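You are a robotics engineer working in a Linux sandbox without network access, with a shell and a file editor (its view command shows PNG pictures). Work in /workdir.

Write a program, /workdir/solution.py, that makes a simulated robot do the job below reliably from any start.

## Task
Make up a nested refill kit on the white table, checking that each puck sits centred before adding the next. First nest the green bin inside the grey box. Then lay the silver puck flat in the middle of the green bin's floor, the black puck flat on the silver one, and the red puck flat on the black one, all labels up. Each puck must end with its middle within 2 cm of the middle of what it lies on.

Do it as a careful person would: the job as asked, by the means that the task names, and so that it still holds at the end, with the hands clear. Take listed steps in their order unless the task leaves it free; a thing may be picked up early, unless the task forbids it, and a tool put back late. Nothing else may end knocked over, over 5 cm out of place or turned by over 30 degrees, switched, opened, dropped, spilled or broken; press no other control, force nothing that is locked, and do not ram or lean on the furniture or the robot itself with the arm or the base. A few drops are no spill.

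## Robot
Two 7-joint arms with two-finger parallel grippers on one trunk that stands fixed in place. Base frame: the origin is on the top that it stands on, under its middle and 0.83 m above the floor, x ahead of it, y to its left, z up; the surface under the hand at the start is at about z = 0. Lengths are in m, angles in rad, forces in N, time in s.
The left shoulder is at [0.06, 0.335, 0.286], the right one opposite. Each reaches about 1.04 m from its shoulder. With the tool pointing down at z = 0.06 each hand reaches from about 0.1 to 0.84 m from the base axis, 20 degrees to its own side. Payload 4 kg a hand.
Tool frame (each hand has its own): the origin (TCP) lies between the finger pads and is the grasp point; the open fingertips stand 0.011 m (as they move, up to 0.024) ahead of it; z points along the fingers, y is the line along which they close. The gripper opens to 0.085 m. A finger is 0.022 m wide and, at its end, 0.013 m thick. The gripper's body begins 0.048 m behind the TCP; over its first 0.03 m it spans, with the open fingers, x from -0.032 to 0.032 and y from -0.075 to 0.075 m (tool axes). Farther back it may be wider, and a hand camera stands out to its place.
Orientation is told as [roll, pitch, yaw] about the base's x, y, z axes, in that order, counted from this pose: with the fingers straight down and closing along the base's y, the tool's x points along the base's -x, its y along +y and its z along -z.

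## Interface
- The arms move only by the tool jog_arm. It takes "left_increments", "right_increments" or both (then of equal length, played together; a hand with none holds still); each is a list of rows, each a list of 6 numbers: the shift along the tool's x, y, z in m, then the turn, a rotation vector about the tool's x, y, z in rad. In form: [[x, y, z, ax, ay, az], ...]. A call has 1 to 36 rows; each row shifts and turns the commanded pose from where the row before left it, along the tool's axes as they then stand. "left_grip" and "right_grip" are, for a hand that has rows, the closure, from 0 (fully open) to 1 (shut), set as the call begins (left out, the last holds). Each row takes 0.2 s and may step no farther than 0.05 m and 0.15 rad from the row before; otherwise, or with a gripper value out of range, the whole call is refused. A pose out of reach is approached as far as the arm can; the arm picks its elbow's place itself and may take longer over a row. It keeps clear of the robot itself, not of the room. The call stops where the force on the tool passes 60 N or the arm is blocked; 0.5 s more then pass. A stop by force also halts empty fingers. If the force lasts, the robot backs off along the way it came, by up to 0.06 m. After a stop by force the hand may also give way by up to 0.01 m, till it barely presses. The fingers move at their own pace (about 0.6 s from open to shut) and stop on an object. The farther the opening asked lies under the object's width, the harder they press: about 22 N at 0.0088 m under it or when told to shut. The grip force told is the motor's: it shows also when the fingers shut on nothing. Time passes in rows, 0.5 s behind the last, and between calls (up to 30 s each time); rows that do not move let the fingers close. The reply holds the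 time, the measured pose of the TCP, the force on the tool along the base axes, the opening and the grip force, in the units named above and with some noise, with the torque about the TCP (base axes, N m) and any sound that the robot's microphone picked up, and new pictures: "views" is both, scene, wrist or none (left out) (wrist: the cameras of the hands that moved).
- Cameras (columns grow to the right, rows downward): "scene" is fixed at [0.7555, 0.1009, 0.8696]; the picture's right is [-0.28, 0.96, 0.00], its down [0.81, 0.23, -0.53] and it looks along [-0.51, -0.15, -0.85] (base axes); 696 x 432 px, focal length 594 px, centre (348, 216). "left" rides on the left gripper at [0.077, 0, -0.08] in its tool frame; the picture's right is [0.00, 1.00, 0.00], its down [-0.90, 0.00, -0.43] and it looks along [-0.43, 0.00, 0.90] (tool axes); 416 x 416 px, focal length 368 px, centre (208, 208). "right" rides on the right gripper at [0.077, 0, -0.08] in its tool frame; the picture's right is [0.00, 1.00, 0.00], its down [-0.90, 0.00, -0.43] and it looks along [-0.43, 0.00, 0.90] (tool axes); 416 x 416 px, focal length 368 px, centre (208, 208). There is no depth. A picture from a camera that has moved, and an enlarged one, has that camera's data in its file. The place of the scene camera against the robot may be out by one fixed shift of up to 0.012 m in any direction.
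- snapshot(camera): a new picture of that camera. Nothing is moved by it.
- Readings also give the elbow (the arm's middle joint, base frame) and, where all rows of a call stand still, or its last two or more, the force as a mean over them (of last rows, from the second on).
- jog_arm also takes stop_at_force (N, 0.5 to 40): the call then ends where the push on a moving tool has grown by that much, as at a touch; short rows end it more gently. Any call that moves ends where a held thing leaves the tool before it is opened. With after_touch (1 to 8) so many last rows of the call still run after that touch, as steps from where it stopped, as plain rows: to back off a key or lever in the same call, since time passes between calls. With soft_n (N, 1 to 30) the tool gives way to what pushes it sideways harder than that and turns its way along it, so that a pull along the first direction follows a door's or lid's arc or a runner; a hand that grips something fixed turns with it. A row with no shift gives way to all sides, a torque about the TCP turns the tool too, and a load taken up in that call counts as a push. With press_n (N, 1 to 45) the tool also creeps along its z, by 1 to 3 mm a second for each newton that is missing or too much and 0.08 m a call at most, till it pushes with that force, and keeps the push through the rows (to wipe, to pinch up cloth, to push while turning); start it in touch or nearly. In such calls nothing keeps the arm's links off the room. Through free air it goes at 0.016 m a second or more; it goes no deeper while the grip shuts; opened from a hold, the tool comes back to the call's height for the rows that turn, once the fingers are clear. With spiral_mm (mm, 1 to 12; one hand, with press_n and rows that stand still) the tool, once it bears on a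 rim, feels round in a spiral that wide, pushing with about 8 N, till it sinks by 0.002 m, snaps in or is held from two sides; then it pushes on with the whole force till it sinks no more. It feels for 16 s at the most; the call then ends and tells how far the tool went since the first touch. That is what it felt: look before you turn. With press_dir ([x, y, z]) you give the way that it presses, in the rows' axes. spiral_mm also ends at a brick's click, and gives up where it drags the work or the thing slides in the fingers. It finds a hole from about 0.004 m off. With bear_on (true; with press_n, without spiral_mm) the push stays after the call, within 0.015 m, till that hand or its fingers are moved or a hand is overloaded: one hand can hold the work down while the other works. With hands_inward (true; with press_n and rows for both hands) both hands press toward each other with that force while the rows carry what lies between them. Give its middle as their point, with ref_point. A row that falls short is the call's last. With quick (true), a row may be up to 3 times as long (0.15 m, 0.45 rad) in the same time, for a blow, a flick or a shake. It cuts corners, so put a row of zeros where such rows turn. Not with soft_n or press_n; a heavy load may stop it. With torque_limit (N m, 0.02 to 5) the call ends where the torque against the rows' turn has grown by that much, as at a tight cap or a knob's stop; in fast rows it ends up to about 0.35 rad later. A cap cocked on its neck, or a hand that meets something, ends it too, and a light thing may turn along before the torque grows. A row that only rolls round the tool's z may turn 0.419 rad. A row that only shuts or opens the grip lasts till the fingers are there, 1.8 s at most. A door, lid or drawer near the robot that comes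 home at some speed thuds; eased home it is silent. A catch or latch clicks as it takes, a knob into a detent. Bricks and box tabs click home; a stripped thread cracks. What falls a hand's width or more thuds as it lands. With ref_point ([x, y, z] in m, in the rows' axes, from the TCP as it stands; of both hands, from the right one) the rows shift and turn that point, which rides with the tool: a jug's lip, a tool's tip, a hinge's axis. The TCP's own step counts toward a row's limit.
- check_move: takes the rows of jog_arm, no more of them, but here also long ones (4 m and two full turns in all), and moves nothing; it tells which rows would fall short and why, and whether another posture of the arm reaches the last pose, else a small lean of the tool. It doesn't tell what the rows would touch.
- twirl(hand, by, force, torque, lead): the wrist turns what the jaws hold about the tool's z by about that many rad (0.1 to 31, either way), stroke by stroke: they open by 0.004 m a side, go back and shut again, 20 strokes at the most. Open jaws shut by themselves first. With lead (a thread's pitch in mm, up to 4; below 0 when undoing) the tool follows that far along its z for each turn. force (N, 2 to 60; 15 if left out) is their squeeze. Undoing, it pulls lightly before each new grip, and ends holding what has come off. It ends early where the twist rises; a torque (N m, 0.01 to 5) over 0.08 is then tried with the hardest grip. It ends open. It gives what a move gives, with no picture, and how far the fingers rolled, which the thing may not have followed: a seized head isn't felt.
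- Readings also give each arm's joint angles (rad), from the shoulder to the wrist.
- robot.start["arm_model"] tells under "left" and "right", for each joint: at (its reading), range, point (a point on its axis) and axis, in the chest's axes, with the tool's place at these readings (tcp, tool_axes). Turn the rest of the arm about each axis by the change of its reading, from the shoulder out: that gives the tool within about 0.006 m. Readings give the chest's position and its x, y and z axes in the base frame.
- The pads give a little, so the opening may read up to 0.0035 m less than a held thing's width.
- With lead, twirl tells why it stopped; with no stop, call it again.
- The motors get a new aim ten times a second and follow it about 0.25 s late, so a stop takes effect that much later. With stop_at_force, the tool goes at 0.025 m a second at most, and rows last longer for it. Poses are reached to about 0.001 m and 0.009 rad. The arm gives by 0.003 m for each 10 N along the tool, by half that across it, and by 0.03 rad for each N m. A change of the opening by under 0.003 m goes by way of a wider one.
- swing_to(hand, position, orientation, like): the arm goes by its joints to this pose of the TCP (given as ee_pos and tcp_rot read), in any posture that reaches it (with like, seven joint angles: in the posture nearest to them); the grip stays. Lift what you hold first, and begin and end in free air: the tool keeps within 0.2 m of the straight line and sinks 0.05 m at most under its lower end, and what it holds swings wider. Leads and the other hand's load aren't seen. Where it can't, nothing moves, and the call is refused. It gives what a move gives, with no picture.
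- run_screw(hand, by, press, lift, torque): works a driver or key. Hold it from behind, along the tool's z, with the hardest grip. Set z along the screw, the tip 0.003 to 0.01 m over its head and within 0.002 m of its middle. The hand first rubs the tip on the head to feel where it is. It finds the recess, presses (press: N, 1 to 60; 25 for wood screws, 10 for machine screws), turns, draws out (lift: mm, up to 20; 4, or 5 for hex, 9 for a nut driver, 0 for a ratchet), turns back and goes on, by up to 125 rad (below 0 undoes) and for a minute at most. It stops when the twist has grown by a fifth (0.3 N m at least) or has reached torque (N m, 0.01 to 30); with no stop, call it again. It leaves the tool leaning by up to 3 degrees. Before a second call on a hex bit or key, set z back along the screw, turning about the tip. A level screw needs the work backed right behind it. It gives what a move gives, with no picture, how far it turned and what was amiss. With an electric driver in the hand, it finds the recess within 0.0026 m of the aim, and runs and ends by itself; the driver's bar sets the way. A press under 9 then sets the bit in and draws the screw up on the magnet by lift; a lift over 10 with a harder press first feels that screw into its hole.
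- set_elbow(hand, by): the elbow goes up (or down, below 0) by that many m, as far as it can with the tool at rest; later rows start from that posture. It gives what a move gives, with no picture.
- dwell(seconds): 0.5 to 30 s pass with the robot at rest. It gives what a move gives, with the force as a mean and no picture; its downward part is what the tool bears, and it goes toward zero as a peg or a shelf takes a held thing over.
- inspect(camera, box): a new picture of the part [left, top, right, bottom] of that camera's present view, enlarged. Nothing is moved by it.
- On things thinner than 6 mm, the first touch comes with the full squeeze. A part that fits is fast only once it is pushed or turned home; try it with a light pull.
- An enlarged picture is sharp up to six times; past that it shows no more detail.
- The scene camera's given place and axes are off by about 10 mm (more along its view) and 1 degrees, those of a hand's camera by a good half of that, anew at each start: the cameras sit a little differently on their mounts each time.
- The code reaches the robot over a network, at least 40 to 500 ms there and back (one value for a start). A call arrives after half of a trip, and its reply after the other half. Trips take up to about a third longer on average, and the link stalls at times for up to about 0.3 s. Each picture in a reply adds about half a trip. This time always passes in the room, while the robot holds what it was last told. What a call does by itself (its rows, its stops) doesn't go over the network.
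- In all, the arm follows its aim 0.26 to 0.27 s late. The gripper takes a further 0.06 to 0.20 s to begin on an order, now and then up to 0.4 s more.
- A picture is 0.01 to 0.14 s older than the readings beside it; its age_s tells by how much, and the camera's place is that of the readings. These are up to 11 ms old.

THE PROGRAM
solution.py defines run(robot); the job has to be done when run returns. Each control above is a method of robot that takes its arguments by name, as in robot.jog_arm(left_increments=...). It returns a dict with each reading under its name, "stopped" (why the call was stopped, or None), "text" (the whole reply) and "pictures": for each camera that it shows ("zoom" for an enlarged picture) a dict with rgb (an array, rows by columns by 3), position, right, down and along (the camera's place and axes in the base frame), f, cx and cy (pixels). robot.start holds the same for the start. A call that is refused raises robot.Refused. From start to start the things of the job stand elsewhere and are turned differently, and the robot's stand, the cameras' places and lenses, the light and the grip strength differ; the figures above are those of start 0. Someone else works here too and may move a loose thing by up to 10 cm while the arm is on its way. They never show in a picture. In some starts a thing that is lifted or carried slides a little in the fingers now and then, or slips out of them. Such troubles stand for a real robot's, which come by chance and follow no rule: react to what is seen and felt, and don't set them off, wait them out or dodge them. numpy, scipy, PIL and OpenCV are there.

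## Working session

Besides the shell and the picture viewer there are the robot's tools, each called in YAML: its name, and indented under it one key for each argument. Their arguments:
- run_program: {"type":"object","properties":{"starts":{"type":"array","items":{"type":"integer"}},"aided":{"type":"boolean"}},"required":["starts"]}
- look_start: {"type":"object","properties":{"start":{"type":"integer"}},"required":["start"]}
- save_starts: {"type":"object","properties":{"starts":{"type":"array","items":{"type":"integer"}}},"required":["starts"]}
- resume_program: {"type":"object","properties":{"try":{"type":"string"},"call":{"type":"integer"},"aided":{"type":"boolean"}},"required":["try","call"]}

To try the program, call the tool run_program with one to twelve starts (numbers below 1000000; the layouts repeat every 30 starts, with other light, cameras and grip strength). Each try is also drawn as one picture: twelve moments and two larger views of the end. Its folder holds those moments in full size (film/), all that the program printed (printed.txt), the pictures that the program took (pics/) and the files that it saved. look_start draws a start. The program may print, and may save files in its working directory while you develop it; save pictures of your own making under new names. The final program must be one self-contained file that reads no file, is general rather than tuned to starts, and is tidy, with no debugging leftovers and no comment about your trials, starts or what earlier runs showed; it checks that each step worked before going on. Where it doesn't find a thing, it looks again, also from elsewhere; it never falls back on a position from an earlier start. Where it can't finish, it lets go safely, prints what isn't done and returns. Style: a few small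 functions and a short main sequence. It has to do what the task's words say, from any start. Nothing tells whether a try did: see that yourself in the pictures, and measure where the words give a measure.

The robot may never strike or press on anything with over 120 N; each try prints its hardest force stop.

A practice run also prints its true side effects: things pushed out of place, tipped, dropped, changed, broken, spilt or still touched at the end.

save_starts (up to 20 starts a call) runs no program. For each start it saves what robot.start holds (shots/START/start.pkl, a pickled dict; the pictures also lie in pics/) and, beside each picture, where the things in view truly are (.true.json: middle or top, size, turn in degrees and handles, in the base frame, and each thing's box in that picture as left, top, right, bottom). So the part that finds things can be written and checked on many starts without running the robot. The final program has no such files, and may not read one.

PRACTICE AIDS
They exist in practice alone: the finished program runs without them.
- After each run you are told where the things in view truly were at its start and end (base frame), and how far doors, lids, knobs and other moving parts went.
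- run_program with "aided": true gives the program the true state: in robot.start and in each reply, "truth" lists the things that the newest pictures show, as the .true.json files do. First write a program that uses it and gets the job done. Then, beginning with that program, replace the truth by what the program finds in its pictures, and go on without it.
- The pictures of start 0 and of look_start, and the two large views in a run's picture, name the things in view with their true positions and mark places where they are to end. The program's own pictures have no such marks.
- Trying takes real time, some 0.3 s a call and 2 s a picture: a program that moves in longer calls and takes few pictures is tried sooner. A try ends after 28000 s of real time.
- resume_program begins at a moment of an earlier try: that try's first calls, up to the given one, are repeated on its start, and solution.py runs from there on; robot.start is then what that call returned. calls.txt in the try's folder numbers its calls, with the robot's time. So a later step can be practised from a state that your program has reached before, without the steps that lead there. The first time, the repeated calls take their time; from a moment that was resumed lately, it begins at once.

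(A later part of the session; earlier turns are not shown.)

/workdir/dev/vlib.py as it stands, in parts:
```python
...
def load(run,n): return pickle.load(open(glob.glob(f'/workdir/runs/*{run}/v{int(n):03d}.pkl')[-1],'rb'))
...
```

```bash
cd /workdir && cat src/e_job.py; cat src/d_truth.py
```

```text
# ---------------------------------------------------------------- planning

Task = namedtuple("Task", "starts grasps costs goals")  # like poses of the thing, tool poses in it, where it may go
Plan = namedtuple("Plan", "cost arm pick put grasp width")
Load = namedtuple("Load", "arm name grasp origin")

LOW = 0.07  # the last look is taken from this far above


class Cell:
    """The robot and what it knows of the table."""

    def __init__(self, robot):
        self.robot = robot
        self.arms = [Arm(robot, "left"), Arm(robot, "right")]
        self.things, self.bumps, self.load = {}, [], None

    def other(self, arm):
        return self.arms[arm is self.arms[0]]

    def solids(self, arm, without=None):
        """All that this arm has to keep off, with the other arm at rest."""
        other = self.other(arm)
        tool, points, _ = other.forward(other.inverse(lookout_pose(other, other.rest)[None])[0])
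        chain = [other.base[:3, 3], *points[0, [1, 3, 5]], tool[0, :3, 3]]
        found = MAST + self.bumps + [rod(*link) for link in zip(chain, chain[1:], (0.07, 0.08, 0.08, 0.11))]
        return found + [solid for name, frame in self.things.items() if name != without for solid in solids_of(name, frame)]


def lookout_pose(arm, bearing):
    """High and close to the shoulder, the camera looking out."""
    return arm.base @ pose(yaw=bearing) @ pose(0.17, 0, HIGH + 0.03, 0.4 * arm.side) @ DOWN


def hovering(name, tool):
    return raised(tool, HANDLING[name].hover - tool[2, 3])


def puck_grasps(pitches):
    """Tool poses on a flat puck, leaning about the closing line, the fingertips just off the ground."""
    pitches = np.radians(pitches)
    lean = np.abs(pitches)
    pinch = 0.003 + 0.002 * np.sin(lean)
    into = (PUCK_H / 2 + pinch - 0.0035 - 0.011 * np.sin(lean)) / np.cos(lean)
    return pose(z=pinch, pitch=pitches) @ pose(z=tip_reach(2 * PUCK_R) - np.maximum(into, 0.002)) @ DOWN, 4 * lean ** 2


def bin_grasps():
    """Tool poses on the bin's back wall and side walls."""
    walls = [(0.059, 0, np.pi / 2, 0.024, 0.0), (0.004, 0.0498, 0, 0.012, 0.3), (0.004, -0.0498, 0, 0.012, 0.3)]
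    grasps, costs = [], []
    for (x, y, yaw, depth, cost), flip, pitch in product(walls, (0, np.pi), np.radians(np.arange(-32, 33, 8))):
        grasps.append(pose(x, y, BIN_H - 0.008, yaw + flip, pitch) @ pose(z=tip_reach(0.008) + 0.008 - depth) @ DOWN)
        costs.append(cost + 3 * pitch ** 2)
    return np.array(grasps), np.array(costs)


def landing_costs(cell, arm, name, tools):
    return column_cost(arm, tools, HANDLING[name].release, cell.solids(arm, name), HANDLING[name].hover)


def way(cell, arm, start, goal, name=None, grasp=None):
    """A path for the open hand, or for the hand that holds the named thing with this grasp."""
    balls = np.r_[hand_balls(HANDLING[name].release), load_balls(name, grasp)] if name else hand_balls(OPEN)
    return route(arm, start, goal, balls, cell.solids(arm, name))


def best_plan(cell, name, task, arms):
    """The cheapest way for one of the arms to take the thing and set it on one of the goals, or None."""
    plans, picks, puts = [], task.starts[:, None] @ task.grasps, task.goals[:, None] @ task.grasps
    for arm in arms:
        put_joints, put_cost = landing_costs(cell, arm, name, puts)
        for narrower, width in enumerate(HANDLING[name].openings):
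            joints, cost = column_cost(arm, picks, width, cell.solids(arm, name), HANDLING[name].hover)
            cost += 0.08 * np.abs(joints - arm.joints).max(-1) + task.costs + 0.4 * narrower
            total = cost[:, None] + put_cost + 0.08 * np.abs(joints[:, None] - put_joints).max(-1)
            for index in np.argsort(total, axis=None)[:5]:
                start, goal, grasp = np.unravel_index(index, total.shape)
                plans.append(Plan(total.flat[index], arm, picks[start, grasp], puts[goal, grasp], task.grasps[grasp], width))
    for plan in sorted((plan for plan in plans if plan.cost < np.inf), key=lambda plan: plan.cost):
        above = hovering(name, plan.pick)
        if way(cell, plan.arm, above, hovering(name, plan.put), name, plan.grasp) is not None and (
                lined_up(plan.arm.aim, above) or way(cell, plan.arm, plan.arm.aim, above) is not None):
            return plan
    return None


def goals_of(cell, name):
    """The poses in which the thing lies as asked."""
    under = cell.things[BASES[name]]
    if name == "bin":
        return under @ grid(0, 0, BOX_FLOOR, (np.pi / 2, -np.pi / 2), 0)
    if name == "silver":
        return under @ grid(-STACK_SHIFT, 0, BIN_FLOOR + PUCK_H / 2, TURNS, 0)
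    return raised(grid(*under[:3, 3], heading(cell.things["bin"]) + TURNS, 0), PUCK_H)


def free_spots(cell, name):
    """A few bare places near the thing, within easy reach of the arm that serves the box."""
    spots = grid(np.arange(0.12, 0.5, 0.03), np.arange(-0.45, 0.75, 0.03), 0.0, 0, 0)
    server = min(cell.arms, key=lambda arm: abs(gap(arm.base, cell.things["box"]) - 0.42))
    room = np.min([distance(solid, spots[:, :3, 3] + (0, 0, 0.01)) for solid in cell.solids(server, name)], 0)
    good = (room > 0.09) & (np.abs(gap(spots, server.base) - 0.45) < 0.16) & (gap(spots, cell.things["box"]) > 0.15)
    spots = spots[good]
    return spots[np.argsort(gap(spots, cell.things[name]))[:6]]


def task_for(cell, name, spots=None):
    """How the thing may be taken, and set where it belongs or else on one of the spots."""
    frame = cell.things[name]
    if spots is None:
        goals = goals_of(cell, name)
    else:
        goals = (spots[:, None] @ grid(0, 0, 0 if name == "bin" else PUCK_H / 2, TURNS[::4], 0)).reshape(-1, 4, 4)
    if name == "bin":
        return Task(frame[None], *bin_grasps(), goals)
    return Task(grid(*frame[:3, 3], TURNS, 0), *puck_grasps(np.arange(-32, 33, 8)), goals)


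# ---------------------------------------------------------------- actions

def travel(cell, arm, goal):
    if lined_up(arm.aim, goal):
        return arm.move(goal)
    path = way(cell, arm, arm.aim, goal, *(cell.load[1:3] if cell.load else ()))
    if path is None:
        raise Trouble(f"there is no clear way for the {arm.name} hand")
    arm.jog(paced(path))
    arm.lift_elbow()


def go_to_lookout(cell, arm, bearing):
    goal = lookout_pose(arm, bearing)
    if arm.aim[2, 3] < HIGH - 0.01:
        x, y = (arm.aim - arm.base)[:2, 3]
        travel(cell, arm, lookout_pose(arm, np.clip(np.arctan2(y, x), *arm.bearings)) @ pose(z=0.02))
    if np.abs(step(arm.aim, goal)).max() > 0.01:
        arm.swing(goal)


def search(cell, names, views):
    """Look from one lookout after another till all these things have been seen."""
    missing = set(names)
    for arm, bearing in views:
        other = cell.other(arm)
        if other.aim[2, 3] < HIGH:
            go_to_lookout(cell, other, other.rest)
        go_to_lookout(cell, arm, bearing)
        missing -= cell.eyes.look(arm)
        if not missing:
            return missing
    return missing


def lined_up(a, b):
    return gap(a, b) < 0.015 and np.abs(step(a, b)[3:]).max() < 0.25


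def approach(cell, arm, name, needed, tool, aim):
    """Come down over the pose that aim() gives from the newest look, till the things stay where they were seen."""
    for _ in range(5):
        travel(cell, arm, hovering(name, tool))
        if needed not in cell.eyes.look(arm):
            raise Trouble(f"the {needed} is not where it was")
        tool = aim()
        if lined_up(hovering(name, tool), arm.aim):
            before = cell.things[needed]
            arm.move(raised(tool, LOW))
            if needed in cell.eyes.look(arm) and gap(before, cell.things[needed]) < 0.006:
                return tool
            arm.move(hovering(name, tool))
    raise Trouble(f"the hand could not line up on the {needed}")


def pick(cell, name, plan, make_task):
    arm, plans = plan.arm, []

    def aim():
        plans.append(best_plan(cell, name, make_task(), [arm]))
        if not plans[-1]:
            raise Trouble(f"the {name} cannot be taken where it lies")
        if abs(arm.width - plans[-1].width) > 0.004:
            arm.grip(plans[-1].width)
        return plans[-1].pick

    tool = approach(cell, arm, name, name, plan.pick, aim)
    plan = plans[-1]
    print('plan', name, arm.name, 'cost %.2f' % plan.cost, 'w', plan.width, 'pitch %.0f' % np.degrees(np.arcsin(plan.pick[2, 0])), 'side' * bool(abs(plan.grasp[1,3]) > 0.03))
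    if arm.move(tool, touch=4):
        raise Trouble(f"the fingers met something on the way to the {name}")
    cell.eyes.look(arm)
    arm.grip(0)
    cell.load = Load(arm, name, plan.grasp, tool)
    check_hold(cell)
    arm.move(hovering(name, tool), stride=0.02)
    check_hold(cell)


def holding(cell):
    low, high = HANDLING[cell.load.name].held
    return low < cell.load.arm.width < high


def check_hold(cell):
    if not holding(cell):
        raise Trouble(f"the {cell.load.name} is not in the fingers")


def set_down(cell, goals, needed):
    arm, name = cell.load[:2]

    def aim():
        check_hold(cell)
        tools = goals() @ cell.load.grasp
        joints, cost = landing_costs(cell, arm, name, tools)
        cost += 0.08 * np.abs(joints - arm.joints).max(1)
        if cost.min() == np.inf:
            raise Trouble(f"there is no room to set the {name} down")
        return tools[cost.argmin()]

    for _ in range(3):
        if needed:
            tool = approach(cell, arm, name, needed, aim(), aim)
        else:
            tool = aim()
            travel(cell, arm, hovering(name, tool))
            arm.move(raised(tool, LOW))
        touched = arm.move(raised(tool, -0.008), touch=4)
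        if not touched or abs(arm.at[2, 3] - tool[2, 3]) > 0.003: print('touch', touched, np.round(step(tool, arm.at)[:3], 4), arm.width)
        if touched and arm.at[2, 3] < tool[2, 3] + 0.012:
            return release(cell)
        arm.move(hovering(name, tool))
    raise Trouble(f"the {name} did not come to rest where it should")


def release(cell):
    arm, name, grasp, _ = cell.load
    cell.eyes.look(arm)
    cell.things[name] = arm.at @ np.linalg.inv(grasp)
    arm.grip(HANDLING[name].release)
    cell.load = None
    arm.move(hovering(name, arm.aim))


def transfer(cell, name, spots=None):
    """Carry the thing to where it belongs, or to one of the spots. Tells whether an arm could."""
    plan = best_plan(cell, name, task_for(cell, name, spots), cell.arms)
    if plan:
        other = cell.other(plan.arm)
        go_to_lookout(cell, other, other.rest)
        pick(cell, name, plan, lambda: task_for(cell, name, spots))
        set_down(cell, lambda: task_for(cell, name, spots).goals, None if spots is not None else "box" if name == "bin" else "bin")
        if name not in cell.eyes.look(plan.arm):
            raise Trouble(f"the {name} is not where it was put")
    return plan


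def put_back(cell):
    """Empty the hand without dropping anything."""
    cell.load.arm.grip(0)
    arm, name, _, origin = cell.load
    if holding(cell):
        travel(cell, arm, hovering(name, origin))
        arm.move(raised(origin, -0.008), touch=4)
        release(cell)
    else:
        cell.load = None
        arm.grip(HANDLING[name].release)


def sits(cell, name):
    """Whether the thing lies centred on what it belongs on."""
    frame, under = cell.things[name], cell.things[BASES[name]]
    if name == "bin":
        corners = place(np.linalg.inv(under) @ frame, np.array(list(product((-0.052, 0.055), (-0.05, 0.05), [0]))))
        return np.all(np.abs(corners[:, :2]) < (0.07, 0.1))
    level = abs(frame[2, 3] - goals_of(cell, name)[0, 2, 3]) < 0.008
    return level and frame[2, 2] > 0.9 and gap(frame, under) < (0.016 if name == "silver" else 0.011)


def views_near(cell, frame):
    views = [(arm, bearing) for arm in cell.arms for bearing in np.linspace(*arm.bearings, 6)]
    return sorted(views, key=lambda view: gap(lookout_pose(*view) @ pose(-0.17), frame))


def run(robot):
    cell = Cell(robot)
    left, right = cell.arms
    for arm in cell.arms:
        arm.move(raised(arm.aim, HIGH + 0.01 - arm.aim[2, 3]))
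    search(cell, ["x"], [(right, 0.7), (right, right.rest), (left, -0.6), (left, 0.2), (left, left.rest)])
    cell.eyes.look(None)
    for attempt in range(10):
        name = next((name for name in BASES if not sits(cell, name)), None)
        if name is None:
            break
        try:
            if not transfer(cell, name):
                print('ASIDE', name)
                if not transfer(cell, name, free_spots(cell, name)):
                    print('NO PLAN', name)
                    break
        except Trouble as trouble:
            print('TROUBLE', trouble, 'view', cell.eyes.n, [np.round(a.at[:3, 3], 3) for a in cell.arms])
            try:
                robot.dwell(seconds=1.0)
                if cell.load:
                    put_back(cell)
                for arm in cell.arms:
                    if arm.aim[2, 3] < HIGH - 0.02:
                        arm.move(raised(arm.aim, max(0.005, HANDLING[name].hover - arm.aim[2, 3])))
                        if name not in cell.eyes.look(arm):
                            search(cell, [name], views_near(cell, cell.things[name]))
            except Trouble as trouble:
                print('TROUBLE2', trouble)
    for arm in cell.arms:
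        go_to_lookout(cell, arm, arm.rest)
    cell.eyes.look(None)
    print('END', {name: (bool(sits(cell, name)), round(float(gap(cell.things[name], cell.things[BASES[name]])), 4)) for name in BASES})
import pickle
class Eyes:
    def __init__(self, cell):
        self.cell = cell; self.n = 0; self.last = {}
        self.take(cell.robot.start['truth'], None)
    def take(self, truth, held):
        th = self.cell.things; seen = set(); out = {}
        pk = [x for x in truth if x['name'] == 'puck']
        if len(pk) == 3: names = PUCKS
        else:
            from itertools import permutations, combinations
            where = {n: (self.cell.load.arm.at if n == held else th.get(n, pose(9, 9))) for n in PUCKS}
            names = min(combinations(PUCKS, len(pk)), key=lambda c: sum(min(0.15, np.linalg.norm(where[n][:3, 3] - p['centre'])) for n, p in zip(c, pk)))
        for n, p in zip(names, pk): out[n] = pose(*p['centre'][:2], p['foot_top_z'][0] + PUCK_H / 2); out[n + '_tilt'] = p['tilt']
        for x in truth:
            if x['name'] == 'parts bin': out['bin'] = pose(*x['centre'][:2], x['foot_top_z'][0], np.radians(x['yaw'])); out['bin_tilt'] = x['tilt']
            if x['name'] == 'parts box': out['box'] = pose(*x['centre'][:2], 0, np.radians(x['yaw']))
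            if x['name'] == 'spare box': out['box'] = pose(*x['top'][:2], 0, np.radians(x['yaw']))
            if x['name'] == 'ring binder': out['binder'] = pose(*x['centre'][:2], 0, np.radians(x['yaw'] + 90))
        for n, f in out.items():
            if '_' in n: continue
            if n != held:
                if n in th and gap(th[n], f) > 0.006: print('MOVED', n, np.round(th[n][:3, 3], 3), np.round(f[:3, 3], 3), round(np.degrees(heading(th[n]))), round(np.degrees(heading(f))), 'tilt', out.get(n + '_tilt'), 'view', self.n, [np.round(a.at[:3, 3], 3) for a in self.cell.arms])
                th[n] = f; seen.add(n)
        return seen, out
    def look(self, arm):
        name = arm.name if arm else 'scene'
        load = self.cell.load; held = load.name if load else None
        r = self.cell.robot.snapshot(camera=name)
        seen, out = self.take(r['truth'], held)
        if held and held in out and arm is load.arm:
            want = arm.at @ np.linalg.inv(load.grasp)
            d = arm.at[:3, :3].T @ (out[held][:3, 3] - want[:3, 3])
            if np.abs(d).max() > 0.004 or out[held + '_tilt'] > 2: print('held', held, 'view', self.n, np.round(d, 4), 'tilt', out[held + '_tilt'], 'yaw', round(np.degrees(heading(out[held]) - heading(want))), arm.width)
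        if 'pictures' in r: pickle.dump(dict(cam=name, pic=r['pictures'][name], truth=r['truth'], known=dict(self.cell.things), out=out, held=held, grasp=load.grasp if load else None, arms=[(a.at, a.joints, a.width) for a in self.cell.arms]), open(f'v{self.n:03d}.pkl', 'wb'))
        self.n += 1
        return seen
```

```bash
cd /workdir && cat dev/vlib.py dev/t11.py dev/t15.py dev/show.py dev/mock.py; ls dev runs; nproc; cat runs/009_start35/printed.txt | head -50
```

```text
import sys,pickle,glob,time,json,os
sys.path.insert(0,'/workdir/dev')
from mont import mont
exec(compile(''.join(open('/workdir/src/'+f).read() for f in ('a_base.py','b_arm.py','c_clear.py','d_see.py','d_find.py')),'sol','exec'))
np.set_printoptions(linewidth=200,precision=4,suppress=True)
def load(run,n): return pickle.load(open(glob.glob(f'/workdir/runs/*{run}/v{int(n):03d}.pkl')[-1],'rb'))
def draw(im,view,shape,frame,col):
    rays=shape.points-(np.linalg.inv(frame)@view.frame[:,3])[:3]; fr=np.einsum('ki,kfi->fk',rays,shape.faces)<0
    k=im.shape[0]/view.rgb.shape[0]
    for s in np.flatnonzero(fr[0]!=fr[1]):
        h=shape.tangents[s]*shape.lengths[s]*0.35
        a,b=(view.pixels(frame,[shape.points[s]-h,shape.points[s]+h])+0.5)*k-0.5
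        if np.abs([a,b]).max()<5000: cv2.line(im,tuple(np.int32(a*16)),tuple(np.int32(b*16)),col,1,cv2.LINE_AA,4)
def draw(im,view,parts,frame,col):
    k=im.shape[0]/view.rgb.shape[0]; m=np.zeros(im.shape[:2],np.uint8)
    for p in parts: cv2.fillConvexPoly(m,cv2.convexHull(np.int32(16*((view.pixels(frame,p)+0.5)*k-0.5))),1,shift=4)
    im[(m>0)&(cv2.erode(m,np.ones((3,3)))==0)]=col
CAL=pickle.load(open('/workdir/dev/cal.pkl','rb'))
def true_view(run,v):
    view=View(v['pic']); k=[k for k in CAL if k[0].endswith(run) and k[1]==v['cam']]
    if k:
        x=CAL[k[0]]; D=pose(*x[:3]); D[:3,:3]=Rotation.from_rotvec(x[3:]).as_matrix(); view.frame=view.frame@D
    return view
def armof(v): return v['arms'][v['cam']=='right']
PADS=pickle.load(open('/workdir/dev/pads.pkl','rb')) if os.path.exists('/workdir/dev/pads.pkl') else {}
def pad_view(run,v):
    view=View(v['pic'])
    if v['cam']!='scene':
        T,_,w=armof(v); s=[x for k,x in PADS.items() if k[0].endswith(run) and k[1]==v['cam']][0]
        if s is not None: view.frame[:3,3]+=T[:3,:3]@s
        view.hidden=view.mask(T,finger_parts(w))
        if v['held']:
            view.hidden|=view.mask(T@np.linalg.inv(v['grasp']),[1.15*PUCK_CORNERS] if v['held'] in PUCKS else BIN_PARTS)
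    return view
RUNS=[d.split('/')[-1] for d in sorted(glob.glob('/workdir/runs/00[89]_*'))]
def views(run): return [(int(f[-7:-4]),pickle.load(open(f,'rb'))) for f in sorted(glob.glob(f'/workdir/runs/{run}/v*.pkl'))]
exec(open('/workdir/dev/vlib.py').read())
from multiprocessing import Pool
def job(run):
    L=[]
    for n,v in views(run):
        if v['held']=='bin' or (v['held'] and armof(v)[0][2,3]<0.148): continue
        view=pad_view(run,v); t=time.time(); th={**v['known'],**v['out']}
        th={k:(pose(0.003,-0.002)@v['known'].get(k,f) if k in PUCKS else f) for k,f in th.items() if '_' not in k}
        if n<6: th={}
        F=find_pucks(view,th); t=time.time()-t
        tr={k:v['out'][k] for k in PUCKS if k in v['out'] and k!=v['held']}
        tr={k:f for k,f in tr.items() if not any(gap(f,g)<0.02 and g[2,3]>f[2,3]+0.01 for g in tr.values())}
        z=armof(v)[0][2,3] if v['cam']!='scene' else 0.9
        for k in PUCKS:
            vis=0
            if k in tr and v['out'][k+'_tilt']<10:
                m=match(view,np.where(view.hidden[...,None],np.nan,view.colour),PUCK_EDGES,different,tr[k][None],0.001); vis=m[1][0]/m[2][0]
            s=F.get(k); e=(s.frame-v['out'][k])[:3,3]*1000 if s and k in v['out'] else np.full(3,999.)
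            ok=abs(e[2])<12 and np.hypot(*e[:2])<(45 if z>0.8 else 25 if z>0.4 else 12)
            ratio=0
            if ok:
                body=np.median(view.sample(view.rgb,s.frame[None],ring(0.016,PUCK_H/2),cv2.BORDER_REPLICATE)[0],0); paper=view.sample(cv2.GaussianBlur(view.rgb.min(2),(0,0),0.0014*view.focus/view.frame[2,3]),s.frame[None],FACE,cv2.BORDER_REPLICATE).max(); ratio=(body.mean()/paper,body[0]/body[1:].max())
            L.append(dict(tag=f"{run[9:]}:{n} z{z:.2f} {v['held'] or ''}",k=k,vis=vis,ok=ok,e=np.round(e),merit=s.merit if s else -9,t=t,ratio=ratio,z=z,near=gap(armof(v)[0],tr[k]) if k in tr else 9,pos=np.round(s.frame[:3,3],3) if s else 0))
    return L
if __name__=='__main__':
    with Pool(2) as p: R=sum(p.map(job,RUNS),[])
    print(len(R)//3,np.mean([r['t'] for r in R]),np.max([r['t'] for r in R]))
    for r in R:
        if r['vis']>0.85 and not r['ok'] and r['z']<0.8: print('FN',r['tag'],r['k'],r['e'],round(r['merit'],2),round(r['near'],2))
    print('scene',[(r['tag'].split()[0],r['k'],round(float(r['merit']),1) if r['ok'] else None) for r in R if r['z']>0.8 and r['vis']>0.85 and r['tag'].split()[0].endswith(':5')])
    print('TP',' | '.join(f"{r['tag']} {r['k']} {r['merit']:.2f}" for r in sorted([r for r in R if r['ok'] and r['vis']>0.85 and r['z']<0.8],key=lambda r:r['merit'])[:16]))
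    for r in sorted([r for r in R if not r['ok']],key=lambda r:-r['merit'])[:14]: print('FP',r['tag'],r['k'],round(r['merit'],2),r['e'],r['pos'])
    for k in PUCKS:
        A=np.array([r['ratio'] for r in R if r['ok'] and r['k']==k and r['merit']>0.5]); print(k,np.round(np.sort(A[:,0])[[0,1,2,-3,-2,-1]],2),np.round(np.sort(A[:,1])[[0,1,2,-3,-2,-1]],2))
exec(open('/workdir/dev/vlib.py').read())
from multiprocessing import Pool
def job(run):
    L=[]
    for n,v in views(run):
        view=pad_view(run,v); z=armof(v)[0][2,3] if v['cam']!='scene' else 0.9
        tr={k:v['out'][k] for k in PUCKS if k in v['out'] and k!=v['held']}
        tr={k:f for k,f in tr.items() if not any(gap(f,g)<0.02 and g[2,3]>f[2,3]+0.01 for g in tr.values())}
        scale = view.focus / max(view.frame[2, 3] - 0.02, 0.1)
        image = cv2.GaussianBlur(view.rgb.min(2), (0, 0), np.sqrt(max((0.0014 * scale) ** 2 - 1, 0.01)))
        for k,f in tr.items():
            if k=='red' or (z>0.8 and n>5): continue
            m=match(view,np.where(view.hidden[...,None],np.nan,view.colour),PUCK_EDGES,different,f[None],0.001)
            if m[1][0]/m[2][0]<0.9: continue
            sc=lambda F,r=0.002: label_likeness(view.sample(image,F,FACE,cv2.BORDER_REPLICATE))+0.4*edge_share(view,PUCK_EDGES,F,max(r,0.0007))
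            sp=np.arange(-12,13)*(0.002 if z>0.4 else 0.0005)
            F,val=climb(sc,peaks(sc,f@grid(sp,sp,0,0,0),3,0.004),0.0012,slides); F=F[:1]
            if val[0]<1: continue
            paper=view.sample(image,F,FACE,cv2.BORDER_REPLICATE).max()
            top=view.sample(view.rgb.mean(2),F,ring(0.016,PUCK_H/2),cv2.BORDER_REPLICATE)[0]
            R=ring(PUCK_R,0); eye=(np.linalg.inv(F[0])@view.frame[:,3])[:3]; facing=R@eye/PUCK_R/np.linalg.norm(eye)
            side=view.sample(view.rgb.mean(2),F,R[np.argsort(-facing)[:5]],cv2.BORDER_REPLICATE)[0]
            L.append((k,f[2,3]>0.012,np.median(top)/paper,np.median(side)/paper,np.percentile(top,20)/paper,f"{run[9:]}:{n} z{z:.2f} f{facing.max():.2f}"))
    return L
with Pool(2) as p: R=sum(p.map(job,RUNS),[])
for k,sg in (('silver',1),('black',-1)):
  for inbin in (False,True):
    A=[r for r in R if r[0]==k and r[1]==inbin]; print(k,'in bin' if inbin else 'table',len(A))
    for c in (2,3): print('   ',' | '.join(f'{r[2]:.2f} {r[3]:.2f} {r[4]:.2f} {r[5]}' for r in sorted(A,key=lambda r:sg*r[c])[:6]))
import sys,pickle; sys.path.insert(0,'/workdir/dev')
from mont import *
d=sys.argv[1]; ims=[]
for a in sys.argv[4:]:
    dd,n=(a.split(':') if ':' in a else (d,a))
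    import glob
    v=pickle.load(open(glob.glob(f'/workdir/runs/*{dd}/v{int(n):03d}.pkl')[-1],'rb')); im=Image.fromarray(v['pic']['rgb']); ImageDraw.Draw(im).text((3,3),f"{dd}:{n} {v['cam']}",fill=(255,0,255)); ims.append(np.array(im))
mont(ims,'/workdir/dev/m.png',int(sys.argv[2]),int(sys.argv[3]))
"""Kinematic stand-in for the robot, for checking the planner offline."""
import sys,pickle,json,time,types,io,contextlib,traceback
SRC=''.join(open('/workdir/src/'+f).read() for f in ('a_base.py','b_arm.py','c_clear.py','d_truth.py','e_job.py'))
exec(compile(SRC,'sol','exec'))
class Mock:
    class Refused(Exception): pass
    def __init__(s,n,seed=None):
        s.start=pickle.load(open(f'/workdir/shots/{n}/start.pkl','rb')); s.t=0; s.obj={}; s.held=None; s.minroom=(9,''); s.rng=np.random.default_rng(seed)
        t=json.load(open(f'/workdir/shots/{n}/pics/000_scene.true.json'))['things']
        for c in('left','right'):
            for x in json.load(open(f'/workdir/shots/{n}/pics/000_{c}.true.json'))['things']:
                if x['name']!='puck' and not any(y['name']==x['name'] for y in t): t.append(x)
        for nm,p in zip(PUCKS,[x for x in t if x['name']=='puck']): s.obj[nm]=pose(*p['centre'][:2],PUCK_H/2)
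        s.extra=[]
        for x in t:
            p=x.get('centre',x.get('top')); a=np.radians(x.get('yaw',0))
            if x['name']=='parts bin': s.obj['bin']=pose(*p[:2],0,a)
            elif x['name'] in('parts box','spare box'): s.obj['box']=pose(*p[:2],0,a)
            elif x['name']=='ring binder': s.obj['binder']=pose(*p[:2],0,a+np.pi/2)
            elif x['name']!='puck' and len(x.get('size',[]))==3: s.extra.append((x['name'],Solid(pose(*p,a),np.array(x['size'])/2,0)))
        if seed is not None:
            nm=s.rng.choice(['bin','box',*PUCKS]); rad={'bin':.08,'box':.12}
            for _ in range(200):
                a=s.rng.uniform(0,6.3); d=s.rng.uniform(.04,.1); f=pose(d*np.cos(a),d*np.sin(a))@s.obj[nm]@pose(yaw=s.rng.uniform(-.3,.3))
                pts=place(f,np.array([[x,y,0.] for x in np.linspace(-1,1,5) for y in np.linspace(-1,1,5)])*{'bin':(.065,.052,0),'box':(.07,.1,0)}.get(nm,(.016,.016,0))); pts[:,2]=0.012
                sol=MAST[:1]+[rod((.06,y,0),(.06,y,.2),.05) for y in(-.33,.33)]+[e for _,e in s.extra]+[q for k,g in s.obj.items() if k!=nm for q in solids_of(k,g)]
                if min(distance(q,pts).min() for q in sol)>0.02 and pts[:,0].min()>-0.03 and (nm=='box' or gap(f,s.obj['box'])>0.09) and (nm=='bin' or gap(f,s.obj['bin'])>0.07): s.obj[nm]=f; s.moved=nm; break
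        s.arm={h:Arm(s,h) for h in('left','right')}
        s.start['truth']=s.truth()
    def truth(s):
        o=[]
        for k in('bin','box',*PUCKS,'binder'):
            if k not in s.obj: continue
            f=s.obj[k]; o.append(dict(name={'bin':'parts bin','box':'parts box','binder':'ring binder'}.get(k,'puck'),centre=list(f[:3,3]),yaw=np.degrees(heading(f))-90*(k=='binder'),tilt=0,foot_top_z=[f[2,3]-PUCK_H/2*(k in PUCKS),0]))
        return o
    def reply(s,stopped=None):
        r=dict(stopped=stopped,t=s.t,truth=s.truth())
        for h,a in s.arm.items():
            T=a.forward(a.joints[None])[0][0]
            r[h+'_ee_pos']=T[:3,3]; r[h+'_tcp_rot']=Rotation.from_matrix((T@DOWN)[:3,:3]).as_euler('xyz'); r[h+'_joint angles']=a.joints.copy(); r[h+'_width']=a.width
        return r
    def check(s,a,what):
        T,P,_=a.forward(a.joints[None]); b=hand_balls(max(a.width,0.003))
        if s.held and s.held[0] is a: s.obj[s.held[1]]=T[0]@s.held[2]
        pts=place(T[0],b[:,:3]); rad=b[:,3]
        sh=np.linspace(0,1,6)[:,None]; lk=np.r_[P[0,3]+sh*(P[0,5]-P[0,3]),P[0,3]+sh*(P[0,1]-P[0,3])]
        pts=np.r_[pts,lk]; rad=np.r_[rad,np.full(12,0.045)]
        for k,q in [('mast',m) for m in MAST]+s.extra+[('binder',q) for q in (solids_of('binder',s.obj['binder']) if 'binder' in s.obj else [])]:
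            r=(distance(q,pts)-rad).min()
            if r<s.minroom[0]: s.minroom=(round(float(r),3),f'{k} {a.name} {what} t={s.t:.0f}')
    def servo(s,a,goal,null=0):
        for i in range(8):
            T,P,A=a.forward(a.joints[None]); T,P,A=T[0],P[0],A[0]
            e=np.r_[goal[:3,3]-T[:3,3],Rotation.from_matrix(goal[:3,:3]@T[:3,:3].T).as_rotvec()]
            if np.abs(e).max()<2e-4: break
            J=np.c_[np.cross(A,T[:3,3]-P),A].T
            for _ in range(2):
                dq=J.T@np.linalg.solve(J@J.T+1e-5*np.eye(6),e); q=a.joints+dq
                bad=(q<a.limits[:,0])|(q>a.limits[:,1])
                if not bad.any(): break
                J[:,bad]=0
            a.joints=np.clip(a.joints+dq/max(1,np.abs(dq).max()/.2),*a.limits.T)
    def support(s,k):
        f=s.obj[k]; z=0
        if gap(f,s.obj['box'])<0.06: z=BOX_FLOOR
        if k in PUCKS:
            if gap(f,s.obj['bin'])<0.04: z=s.obj['bin'][2,3]+BIN_FLOOR
            for o in PUCKS:
                if o!=k and gap(f,s.obj[o])<0.02: z=max(z,s.obj[o][2,3]+PUCK_H/2)
            z+=PUCK_H/2
        return z
    def jog_arm(s,stop_at_force=None,**kw):
        h='left' if 'left_increments' in kw else 'right'; a=s.arm[h]; s.t+=0.9
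        if h+'_grip' in kw:
            w=OPEN*(1-kw[h+'_grip']); s.t+=0.6
            if w<0.001:
                if not s.held:
                    k=min((k for k in BASES),key=lambda k:np.linalg.norm(s.obj[k][:3,3]+(0,0,0.06*(k=='bin'))-a.aim[:3,3]-0.015*a.aim[:3,2])-0.055*(k=='bin'))
                    s.held=(a,k,np.linalg.inv(a.aim)@s.obj[k])
                a.width=0.011 if s.held[1]=='bin' else 0.038
            else:
                a.width=w
                if s.held and s.held[0] is a: k=s.held[1]; s.held=None; s.obj[k][2,3]=s.support(k)
        for r in kw[h+'_increments']:
            r=np.array(r); assert np.linalg.norm(r[:3])<=0.05 and np.linalg.norm(r[3:])<=0.15
            D=pose(*r[:3]); D[:3,:3]=Rotation.from_rotvec(r[3:]).as_matrix(); a.aim=a.aim@D
            s.t+=max(0.2,np.linalg.norm(r[:3])/0.025 if stop_at_force else 0)
            hit=0
            if s.held and s.held[0] is a:
                s.obj[s.held[1]]=a.aim@s.held[2]; hit=s.support(s.held[1])-s.obj[s.held[1]][2,3]
                if hit>0.002: a.aim=raised(a.aim,hit)
            s.servo(a,a.aim); s.check(a,'jog')
            if hit>0.002: return s.reply('as much as was asked')
        return s.reply()
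    def swing_to(s,hand,position,orientation,like):
        a=s.arm[hand]; q0=a.joints; g=pose(*position); g[:3,:3]=Rotation.from_euler('xyz',orientation).as_matrix()@DOWN[:3,:3]
        s.t+=1+2.6*np.abs(like-q0).max()
        for u in np.linspace(0,1,20): a.joints=q0+u*(np.array(like)-q0); s.check(a,'swing')
        a.aim=g; return s.reply()
    def set_elbow(s,hand,by):
        a=s.arm[hand]; a.joints=a.inverse(a.aim[None])[0][0]; s.t+=2; return s.reply()
    def snapshot(s,camera): s.t+=0.4; return s.reply()
    def dwell(s,seconds): s.t+=seconds; return s.reply()
def one(arg):
    n,seed=arg; t=time.time(); m=Mock(n,seed); buf=io.StringIO()
    with contextlib.redirect_stdout(buf):
        try: run(m)
        except Exception: print('CRASH',traceback.format_exc()[-700:])
    L=buf.getvalue().splitlines()
    brief=' '.join(f"{l.split()[1]}:{l.split()[2][0]}/{l.split()[4]}/p{l.split()[8]}" for l in L if l.startswith('plan'))
    bad=[l for l in L if l.startswith(('TROUBLE','NO PLAN','ASIDE'))]
    ok=L and L[-1].startswith('END') and 'False' not in L[-1]
    return f"{n:2d} {seed} {getattr(m,'moved','')} {'ok' if ok else 'FAIL'} T={m.t:.0f} cpu={time.time()-t:.0f} {m.minroom} {brief} {sorted(set(bad)) or ''}"+('\n'+'\n'.join(L) if 'v' in sys.argv or any('CRASH' in l for l in L) else '')
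if __name__=='__main__':
    from multiprocessing import Pool
    jobs=[(n,sd) for sd in eval(sys.argv[2]) for n in eval(sys.argv[1])]
    with Pool(2) as p:
        for r in p.imap(one,jobs): print(r,flush=True)
dev:
binfit.py
cal.pkl
cal.py
calpads.py
dbg.py
grid.py
kin0.py
lay.py
lib0.py
m.png
mast.py
mock.py
mont.py
ortho.py
pads.pkl
pk.pkl
sheet.py
sheet0.png
sheet1.png
sheet2.png
sheet3.png
sheet4.png
show.py
t1.py
t10.py
t11.py
t12.py
t13.py
t14.py
t15.py
t2.py
t3.py
t4.py
t5.py
t6.py
t7.py
t8.py
t9.py
t_plan.py
tv.py
vlib.py

runs:
003_start4
004_start26
005_start27
006_start4
007_start0
008_start0
008_start1
008_start26
009_start32
009_start33
009_start35
009_start37
009_start38
009_start41
009_start42
009_start47
009_start48
009_start54
2
plan bin left cost 1.23 w 0.04 pitch -16 
touch True [-0.0008  0.0008 -0.0064] 0.0126
held bin view 11 [0.0023 0.0004 0.0049] tilt 3 yaw 0 0.0126
plan silver left cost 2.07 w 0.066 pitch 0 
plan black left cost 2.35 w 0.066 pitch -8 
plan red left cost 1.40 w 0.066 pitch 8 
MOVED red [ 0.204 -0.233  0.01 ] [ 0.249 -0.309  0.01 ] 0 0 tilt 0 view 29 [array([ 0.204, -0.234,  0.028]), array([ 0.226, -0.364,  0.43 ])]
TROUBLE the red is not in the fingers view 30 [array([ 0.204, -0.234,  0.028]), array([ 0.226, -0.364,  0.43 ])]
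plan red right cost 1.79 w 0.066 pitch -16 
TROUBLE stopped in row 7 (right hand): the held thing left the tool; the commanded pose is now the measured one view 34 [array([0.152, 0.473, 0.43 ]), array([ 0.253, -0.305,  0.151])]
MOVED black [ 0.216 -0.015  0.036] [ 0.325 -0.442  0.01 ] 0 0 tilt 180 view 34 [array([0.152, 0.473, 0.43 ]), array([ 0.253, -0.305,  0.156])]
MOVED black [ 0.325 -0.442  0.01 ] [ 0.216 -0.015  0.036] 0 0 tilt 0 view 35 [array([0.152, 0.473, 0.43 ]), array([ 0.212, -0.254,  0.43 ])]
MOVED red [ 0.249 -0.309  0.01 ] [ 0.325 -0.442  0.01 ] 0 0 tilt 180 view 35 [array([0.152, 0.473, 0.43 ]), array([ 0.212, -0.254,  0.43 ])]
plan red right cost 1.38 w 0.066 pitch -8 
TROUBLE stopped in row 11 (right hand): the held thing left the tool; the commanded pose is now the measured one view 39 [array([0.152, 0.473, 0.43 ]), array([ 0.36 , -0.214,  0.212])]
MOVED red [ 0.325 -0.442  0.01 ] [ 0.321 -0.34   0.01 ] 0 0 tilt 180 view 39 [array([0.152, 0.473, 0.43 ]), array([ 0.36 , -0.216,  0.217])]
plan red right cost 1.42 w 0.066 pitch -8 
TROUBLE stopped in row 7 (right hand): the held thing left the tool; the commanded pose is now the measured one view 43 [array([0.152, 0.473, 0.43 ]), array([ 0.324, -0.342,  0.148])]
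MOVED red [ 0.321 -0.34   0.01 ] [ 0.313 -0.34   0.01 ] 0 0 tilt 180 view 43 [array([0.152, 0.473, 0.43 ]), array([ 0.323, -0.342,  0.153])]
plan red right cost 1.46 w 0.066 pitch -8 
TROUBLE stopped in row 14 (right hand): the held thing left the tool; the commanded pose is now the measured one view 47 [array([0.152, 0.473, 0.43 ]), array([ 0.289, -0.099,  0.211])]
MOVED red [ 0.313 -0.34   0.01 ] [ 0.327 -0.199  0.01 ] 0 0 tilt 180 view 47 [array([0.152, 0.473, 0.43 ]), array([ 0.29 , -0.1  ,  0.216])]
plan red right cost 1.29 w 0.066 pitch -8 
held red view 51 [0.0002 0.0004 0.0038] tilt 180 yaw 77 0.0372
held red view 52 [-0.      0.0003  0.003 ] tilt 180 yaw 77 0.0372
touch True [-0.0019  0.0002 -0.0033] 0.0372
held red view 53 [0.0006 0.0006 0.0035] tilt 180 yaw 77 0.0372
END {'bin': (True, 0.0036), 'silver': (True, 0.0108), 'black': (True, 0.0014), 'red': (True, 0.0014)}
```

View /workdir/start0/pics/000_scene.png

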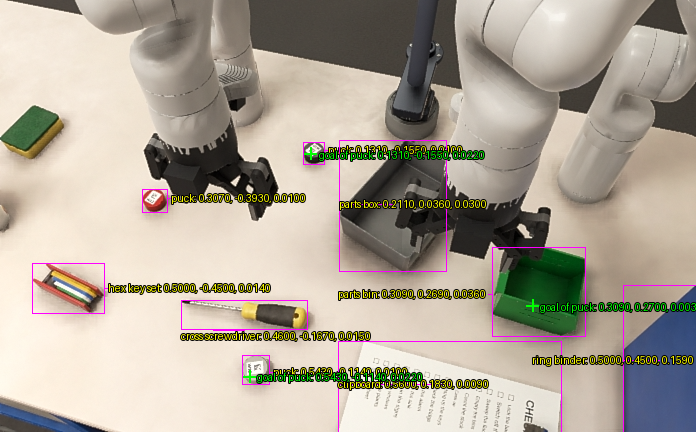

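```bash
cd /workdir && for d in runs/00[89]_*; do echo "== $d"; grep -hE "TROUBLE|MOVED|held|touch|ASIDE" $d/printed.txt | sed -e 's/; the commanded pose is now the measured one//' -e 's/array//g' | cut -c1-170 | grep -v "^held.*tilt [0-4] " ; done | grep -v "^touch" | head -70; python3 - <<'E'
import json,glob,collections
C=collections.defaultdict(list)
for n in range(30):
    seen={}
    for f in glob.glob(f'/workdir/shots/{n}/pics/*.true.json'):
        for x in json.load(open(f))['things']: seen[x['name']]=x
    for k,x in seen.items(): C[k].append(x.get('size'))
for k,v in C.items(): print(k,len(v),v[0])
E
```

```text
== runs/008_start0
MOVED bin [0.309 0.269 0.   ] [0.28  0.352 0.   ] -94 -91 tilt 0 view 7 [([0.152, 0.473, 0.43 ]), ([0.306, 0.21 , 0.142])]
== runs/008_start1
== runs/008_start26
TROUBLE the bin is not in the fingers
TROUBLE2 stopped in row 1 (left hand): the held thing left the tool
TROUBLE the bin is not where it was
MOVED bin [0.267 0.332 0.   ] [0.261 0.337 0.   ] 82 83 tilt 0 view 10 [([0.279, 0.39 , 0.214]), ([ 0.227, -0.363,  0.43 ])]
MOVED red [0.194 0.112 0.056] [0.194 0.107 0.054] 82 0 tilt 0 view 39 [([0.192, 0.109, 0.151]), ([ 0.227, -0.364,  0.43 ])]
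== runs/009_start32
MOVED bin [0.302 0.422 0.   ] [0.299 0.492 0.   ] -178 179 tilt 0 view 8 [([0.242, 0.42 , 0.074]), ([ 0.227, -0.364,  0.43 ])]
TROUBLE the bin is not in the fingers view 9 [([0.242, 0.42 , 0.074]), ([ 0.227, -0.364,  0.43 ])]
TROUBLE stopped in row 1 (left hand): the held thing left the tool view 13 [([0.238, 0.494, 0.209]), ([ 0.227, -0.364,  0.43 ])]
MOVED bin [0.299 0.492 0.   ] [0.265 0.475 0.   ] 179 -172 tilt 0 view 13 [([0.238, 0.495, 0.214]), ([ 0.227, -0.364,  0.43 ])]
== runs/009_start33
TROUBLE stopped in row 7 (left hand): the held thing left the tool view 9 [([0.439, 0.374, 0.192]), ([ 0.227, -0.364,  0.43 ])]
== runs/009_start35
MOVED red [ 0.204 -0.233  0.01 ] [ 0.249 -0.309  0.01 ] 0 0 tilt 0 view 29 [([ 0.204, -0.234,  0.028]), ([ 0.226, -0.364,  0.43 ])]
TROUBLE the red is not in the fingers view 30 [([ 0.204, -0.234,  0.028]), ([ 0.226, -0.364,  0.43 ])]
TROUBLE stopped in row 7 (right hand): the held thing left the tool view 34 [([0.152, 0.473, 0.43 ]), ([ 0.253, -0.305,  0.151])]
MOVED black [ 0.216 -0.015  0.036] [ 0.325 -0.442  0.01 ] 0 0 tilt 180 view 34 [([0.152, 0.473, 0.43 ]), ([ 0.253, -0.305,  0.156])]
MOVED black [ 0.325 -0.442  0.01 ] [ 0.216 -0.015  0.036] 0 0 tilt 0 view 35 [([0.152, 0.473, 0.43 ]), ([ 0.212, -0.254,  0.43 ])]
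MOVED red [ 0.249 -0.309  0.01 ] [ 0.325 -0.442  0.01 ] 0 0 tilt 180 view 35 [([0.152, 0.473, 0.43 ]), ([ 0.212, -0.254,  0.43 ])]
TROUBLE stopped in row 11 (right hand): the held thing left the tool view 39 [([0.152, 0.473, 0.43 ]), ([ 0.36 , -0.214,  0.212])]
MOVED red [ 0.325 -0.442  0.01 ] [ 0.321 -0.34   0.01 ] 0 0 tilt 180 view 39 [([0.152, 0.473, 0.43 ]), ([ 0.36 , -0.216,  0.217])]
TROUBLE stopped in row 7 (right hand): the held thing left the tool view 43 [([0.152, 0.473, 0.43 ]), ([ 0.324, -0.342,  0.148])]
MOVED red [ 0.321 -0.34   0.01 ] [ 0.313 -0.34   0.01 ] 0 0 tilt 180 view 43 [([0.152, 0.473, 0.43 ]), ([ 0.323, -0.342,  0.153])]
TROUBLE stopped in row 14 (right hand): the held thing left the tool view 47 [([0.152, 0.473, 0.43 ]), ([ 0.289, -0.099,  0.211])]
MOVED red [ 0.313 -0.34   0.01 ] [ 0.327 -0.199  0.01 ] 0 0 tilt 180 view 47 [([0.152, 0.473, 0.43 ]), ([ 0.29 , -0.1  ,  0.216])]
held red view 51 [0.0002 0.0004 0.0038] tilt 180 yaw 77 0.0372
held red view 52 [-0.      0.0003  0.003 ] tilt 180 yaw 77 0.0372
held red view 53 [0.0006 0.0006 0.0035] tilt 180 yaw 77 0.0372
== runs/009_start37
MOVED silver [ 0.331 -0.267  0.01 ] [ 0.385 -0.264  0.01 ] 0 0 tilt 0 view 15 [([0.152, 0.473, 0.43 ]), ([ 0.333, -0.266,  0.028])]
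TROUBLE the silver is not in the fingers view 16 [([0.152, 0.473, 0.43 ]), ([ 0.333, -0.266,  0.028])]
== runs/009_start38
== runs/009_start41
TROUBLE the bin did not come to rest where it should view 15 [([0.284, 0.54 , 0.21 ]), ([ 0.227, -0.364,  0.43 ])]
TROUBLE stopped in row 7 (left hand): the held thing left the tool view 27 [([0.49 , 0.321, 0.128]), ([ 0.227, -0.364,  0.43 ])]
MOVED silver [0.49  0.319 0.01 ] [0.474 0.327 0.01 ] 0 0 tilt 0 view 27 [([0.489, 0.321, 0.15 ]), ([ 0.227, -0.364,  0.43 ])]
== runs/009_start42
== runs/009_start47
TROUBLE the fingers met something on the way to the silver view 15 [([ 0.382, -0.012,  0.036]), ([ 0.227, -0.364,  0.43 ])]
MOVED silver [ 0.382 -0.011  0.01 ] [0.407 0.035 0.01 ] 0 0 tilt 0 view 15 [([ 0.384, -0.013,  0.151]), ([ 0.227, -0.364,  0.43 ])]
== runs/009_start48
MOVED silver [ 0.4   -0.084  0.01 ] [ 0.42 -0.02  0.01] 0 0 tilt 0 view 16 [([0.152, 0.473, 0.429]), ([ 0.4  , -0.084,  0.023])]
TROUBLE the silver is not in the fingers view 17 [([0.152, 0.473, 0.429]), ([ 0.4  , -0.084,  0.024])]
== runs/009_start54
parts bin 30 [0.13, 0.103, 0.072]
puck 30 [0.038, 0.038, 0.019]
first green parts bin 22 [0.092, 0.092]
cross screwdriver 30 [0.204, 0.034, 0.031]
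clipboard 25 [0.2, 0.28, 0.018]
ring binder 26 [0.078, 0.285, 0.318]
parts box 26 [0.14, 0.2, 0.06]
hex key set 10 [0.105, 0.036, 0.028]
spare box 29 [0.126, 0.186]
spray bottle trigger 4 None
spray bottle 2 [0.111, 0.058, 0.27]
sponge 2 None
```

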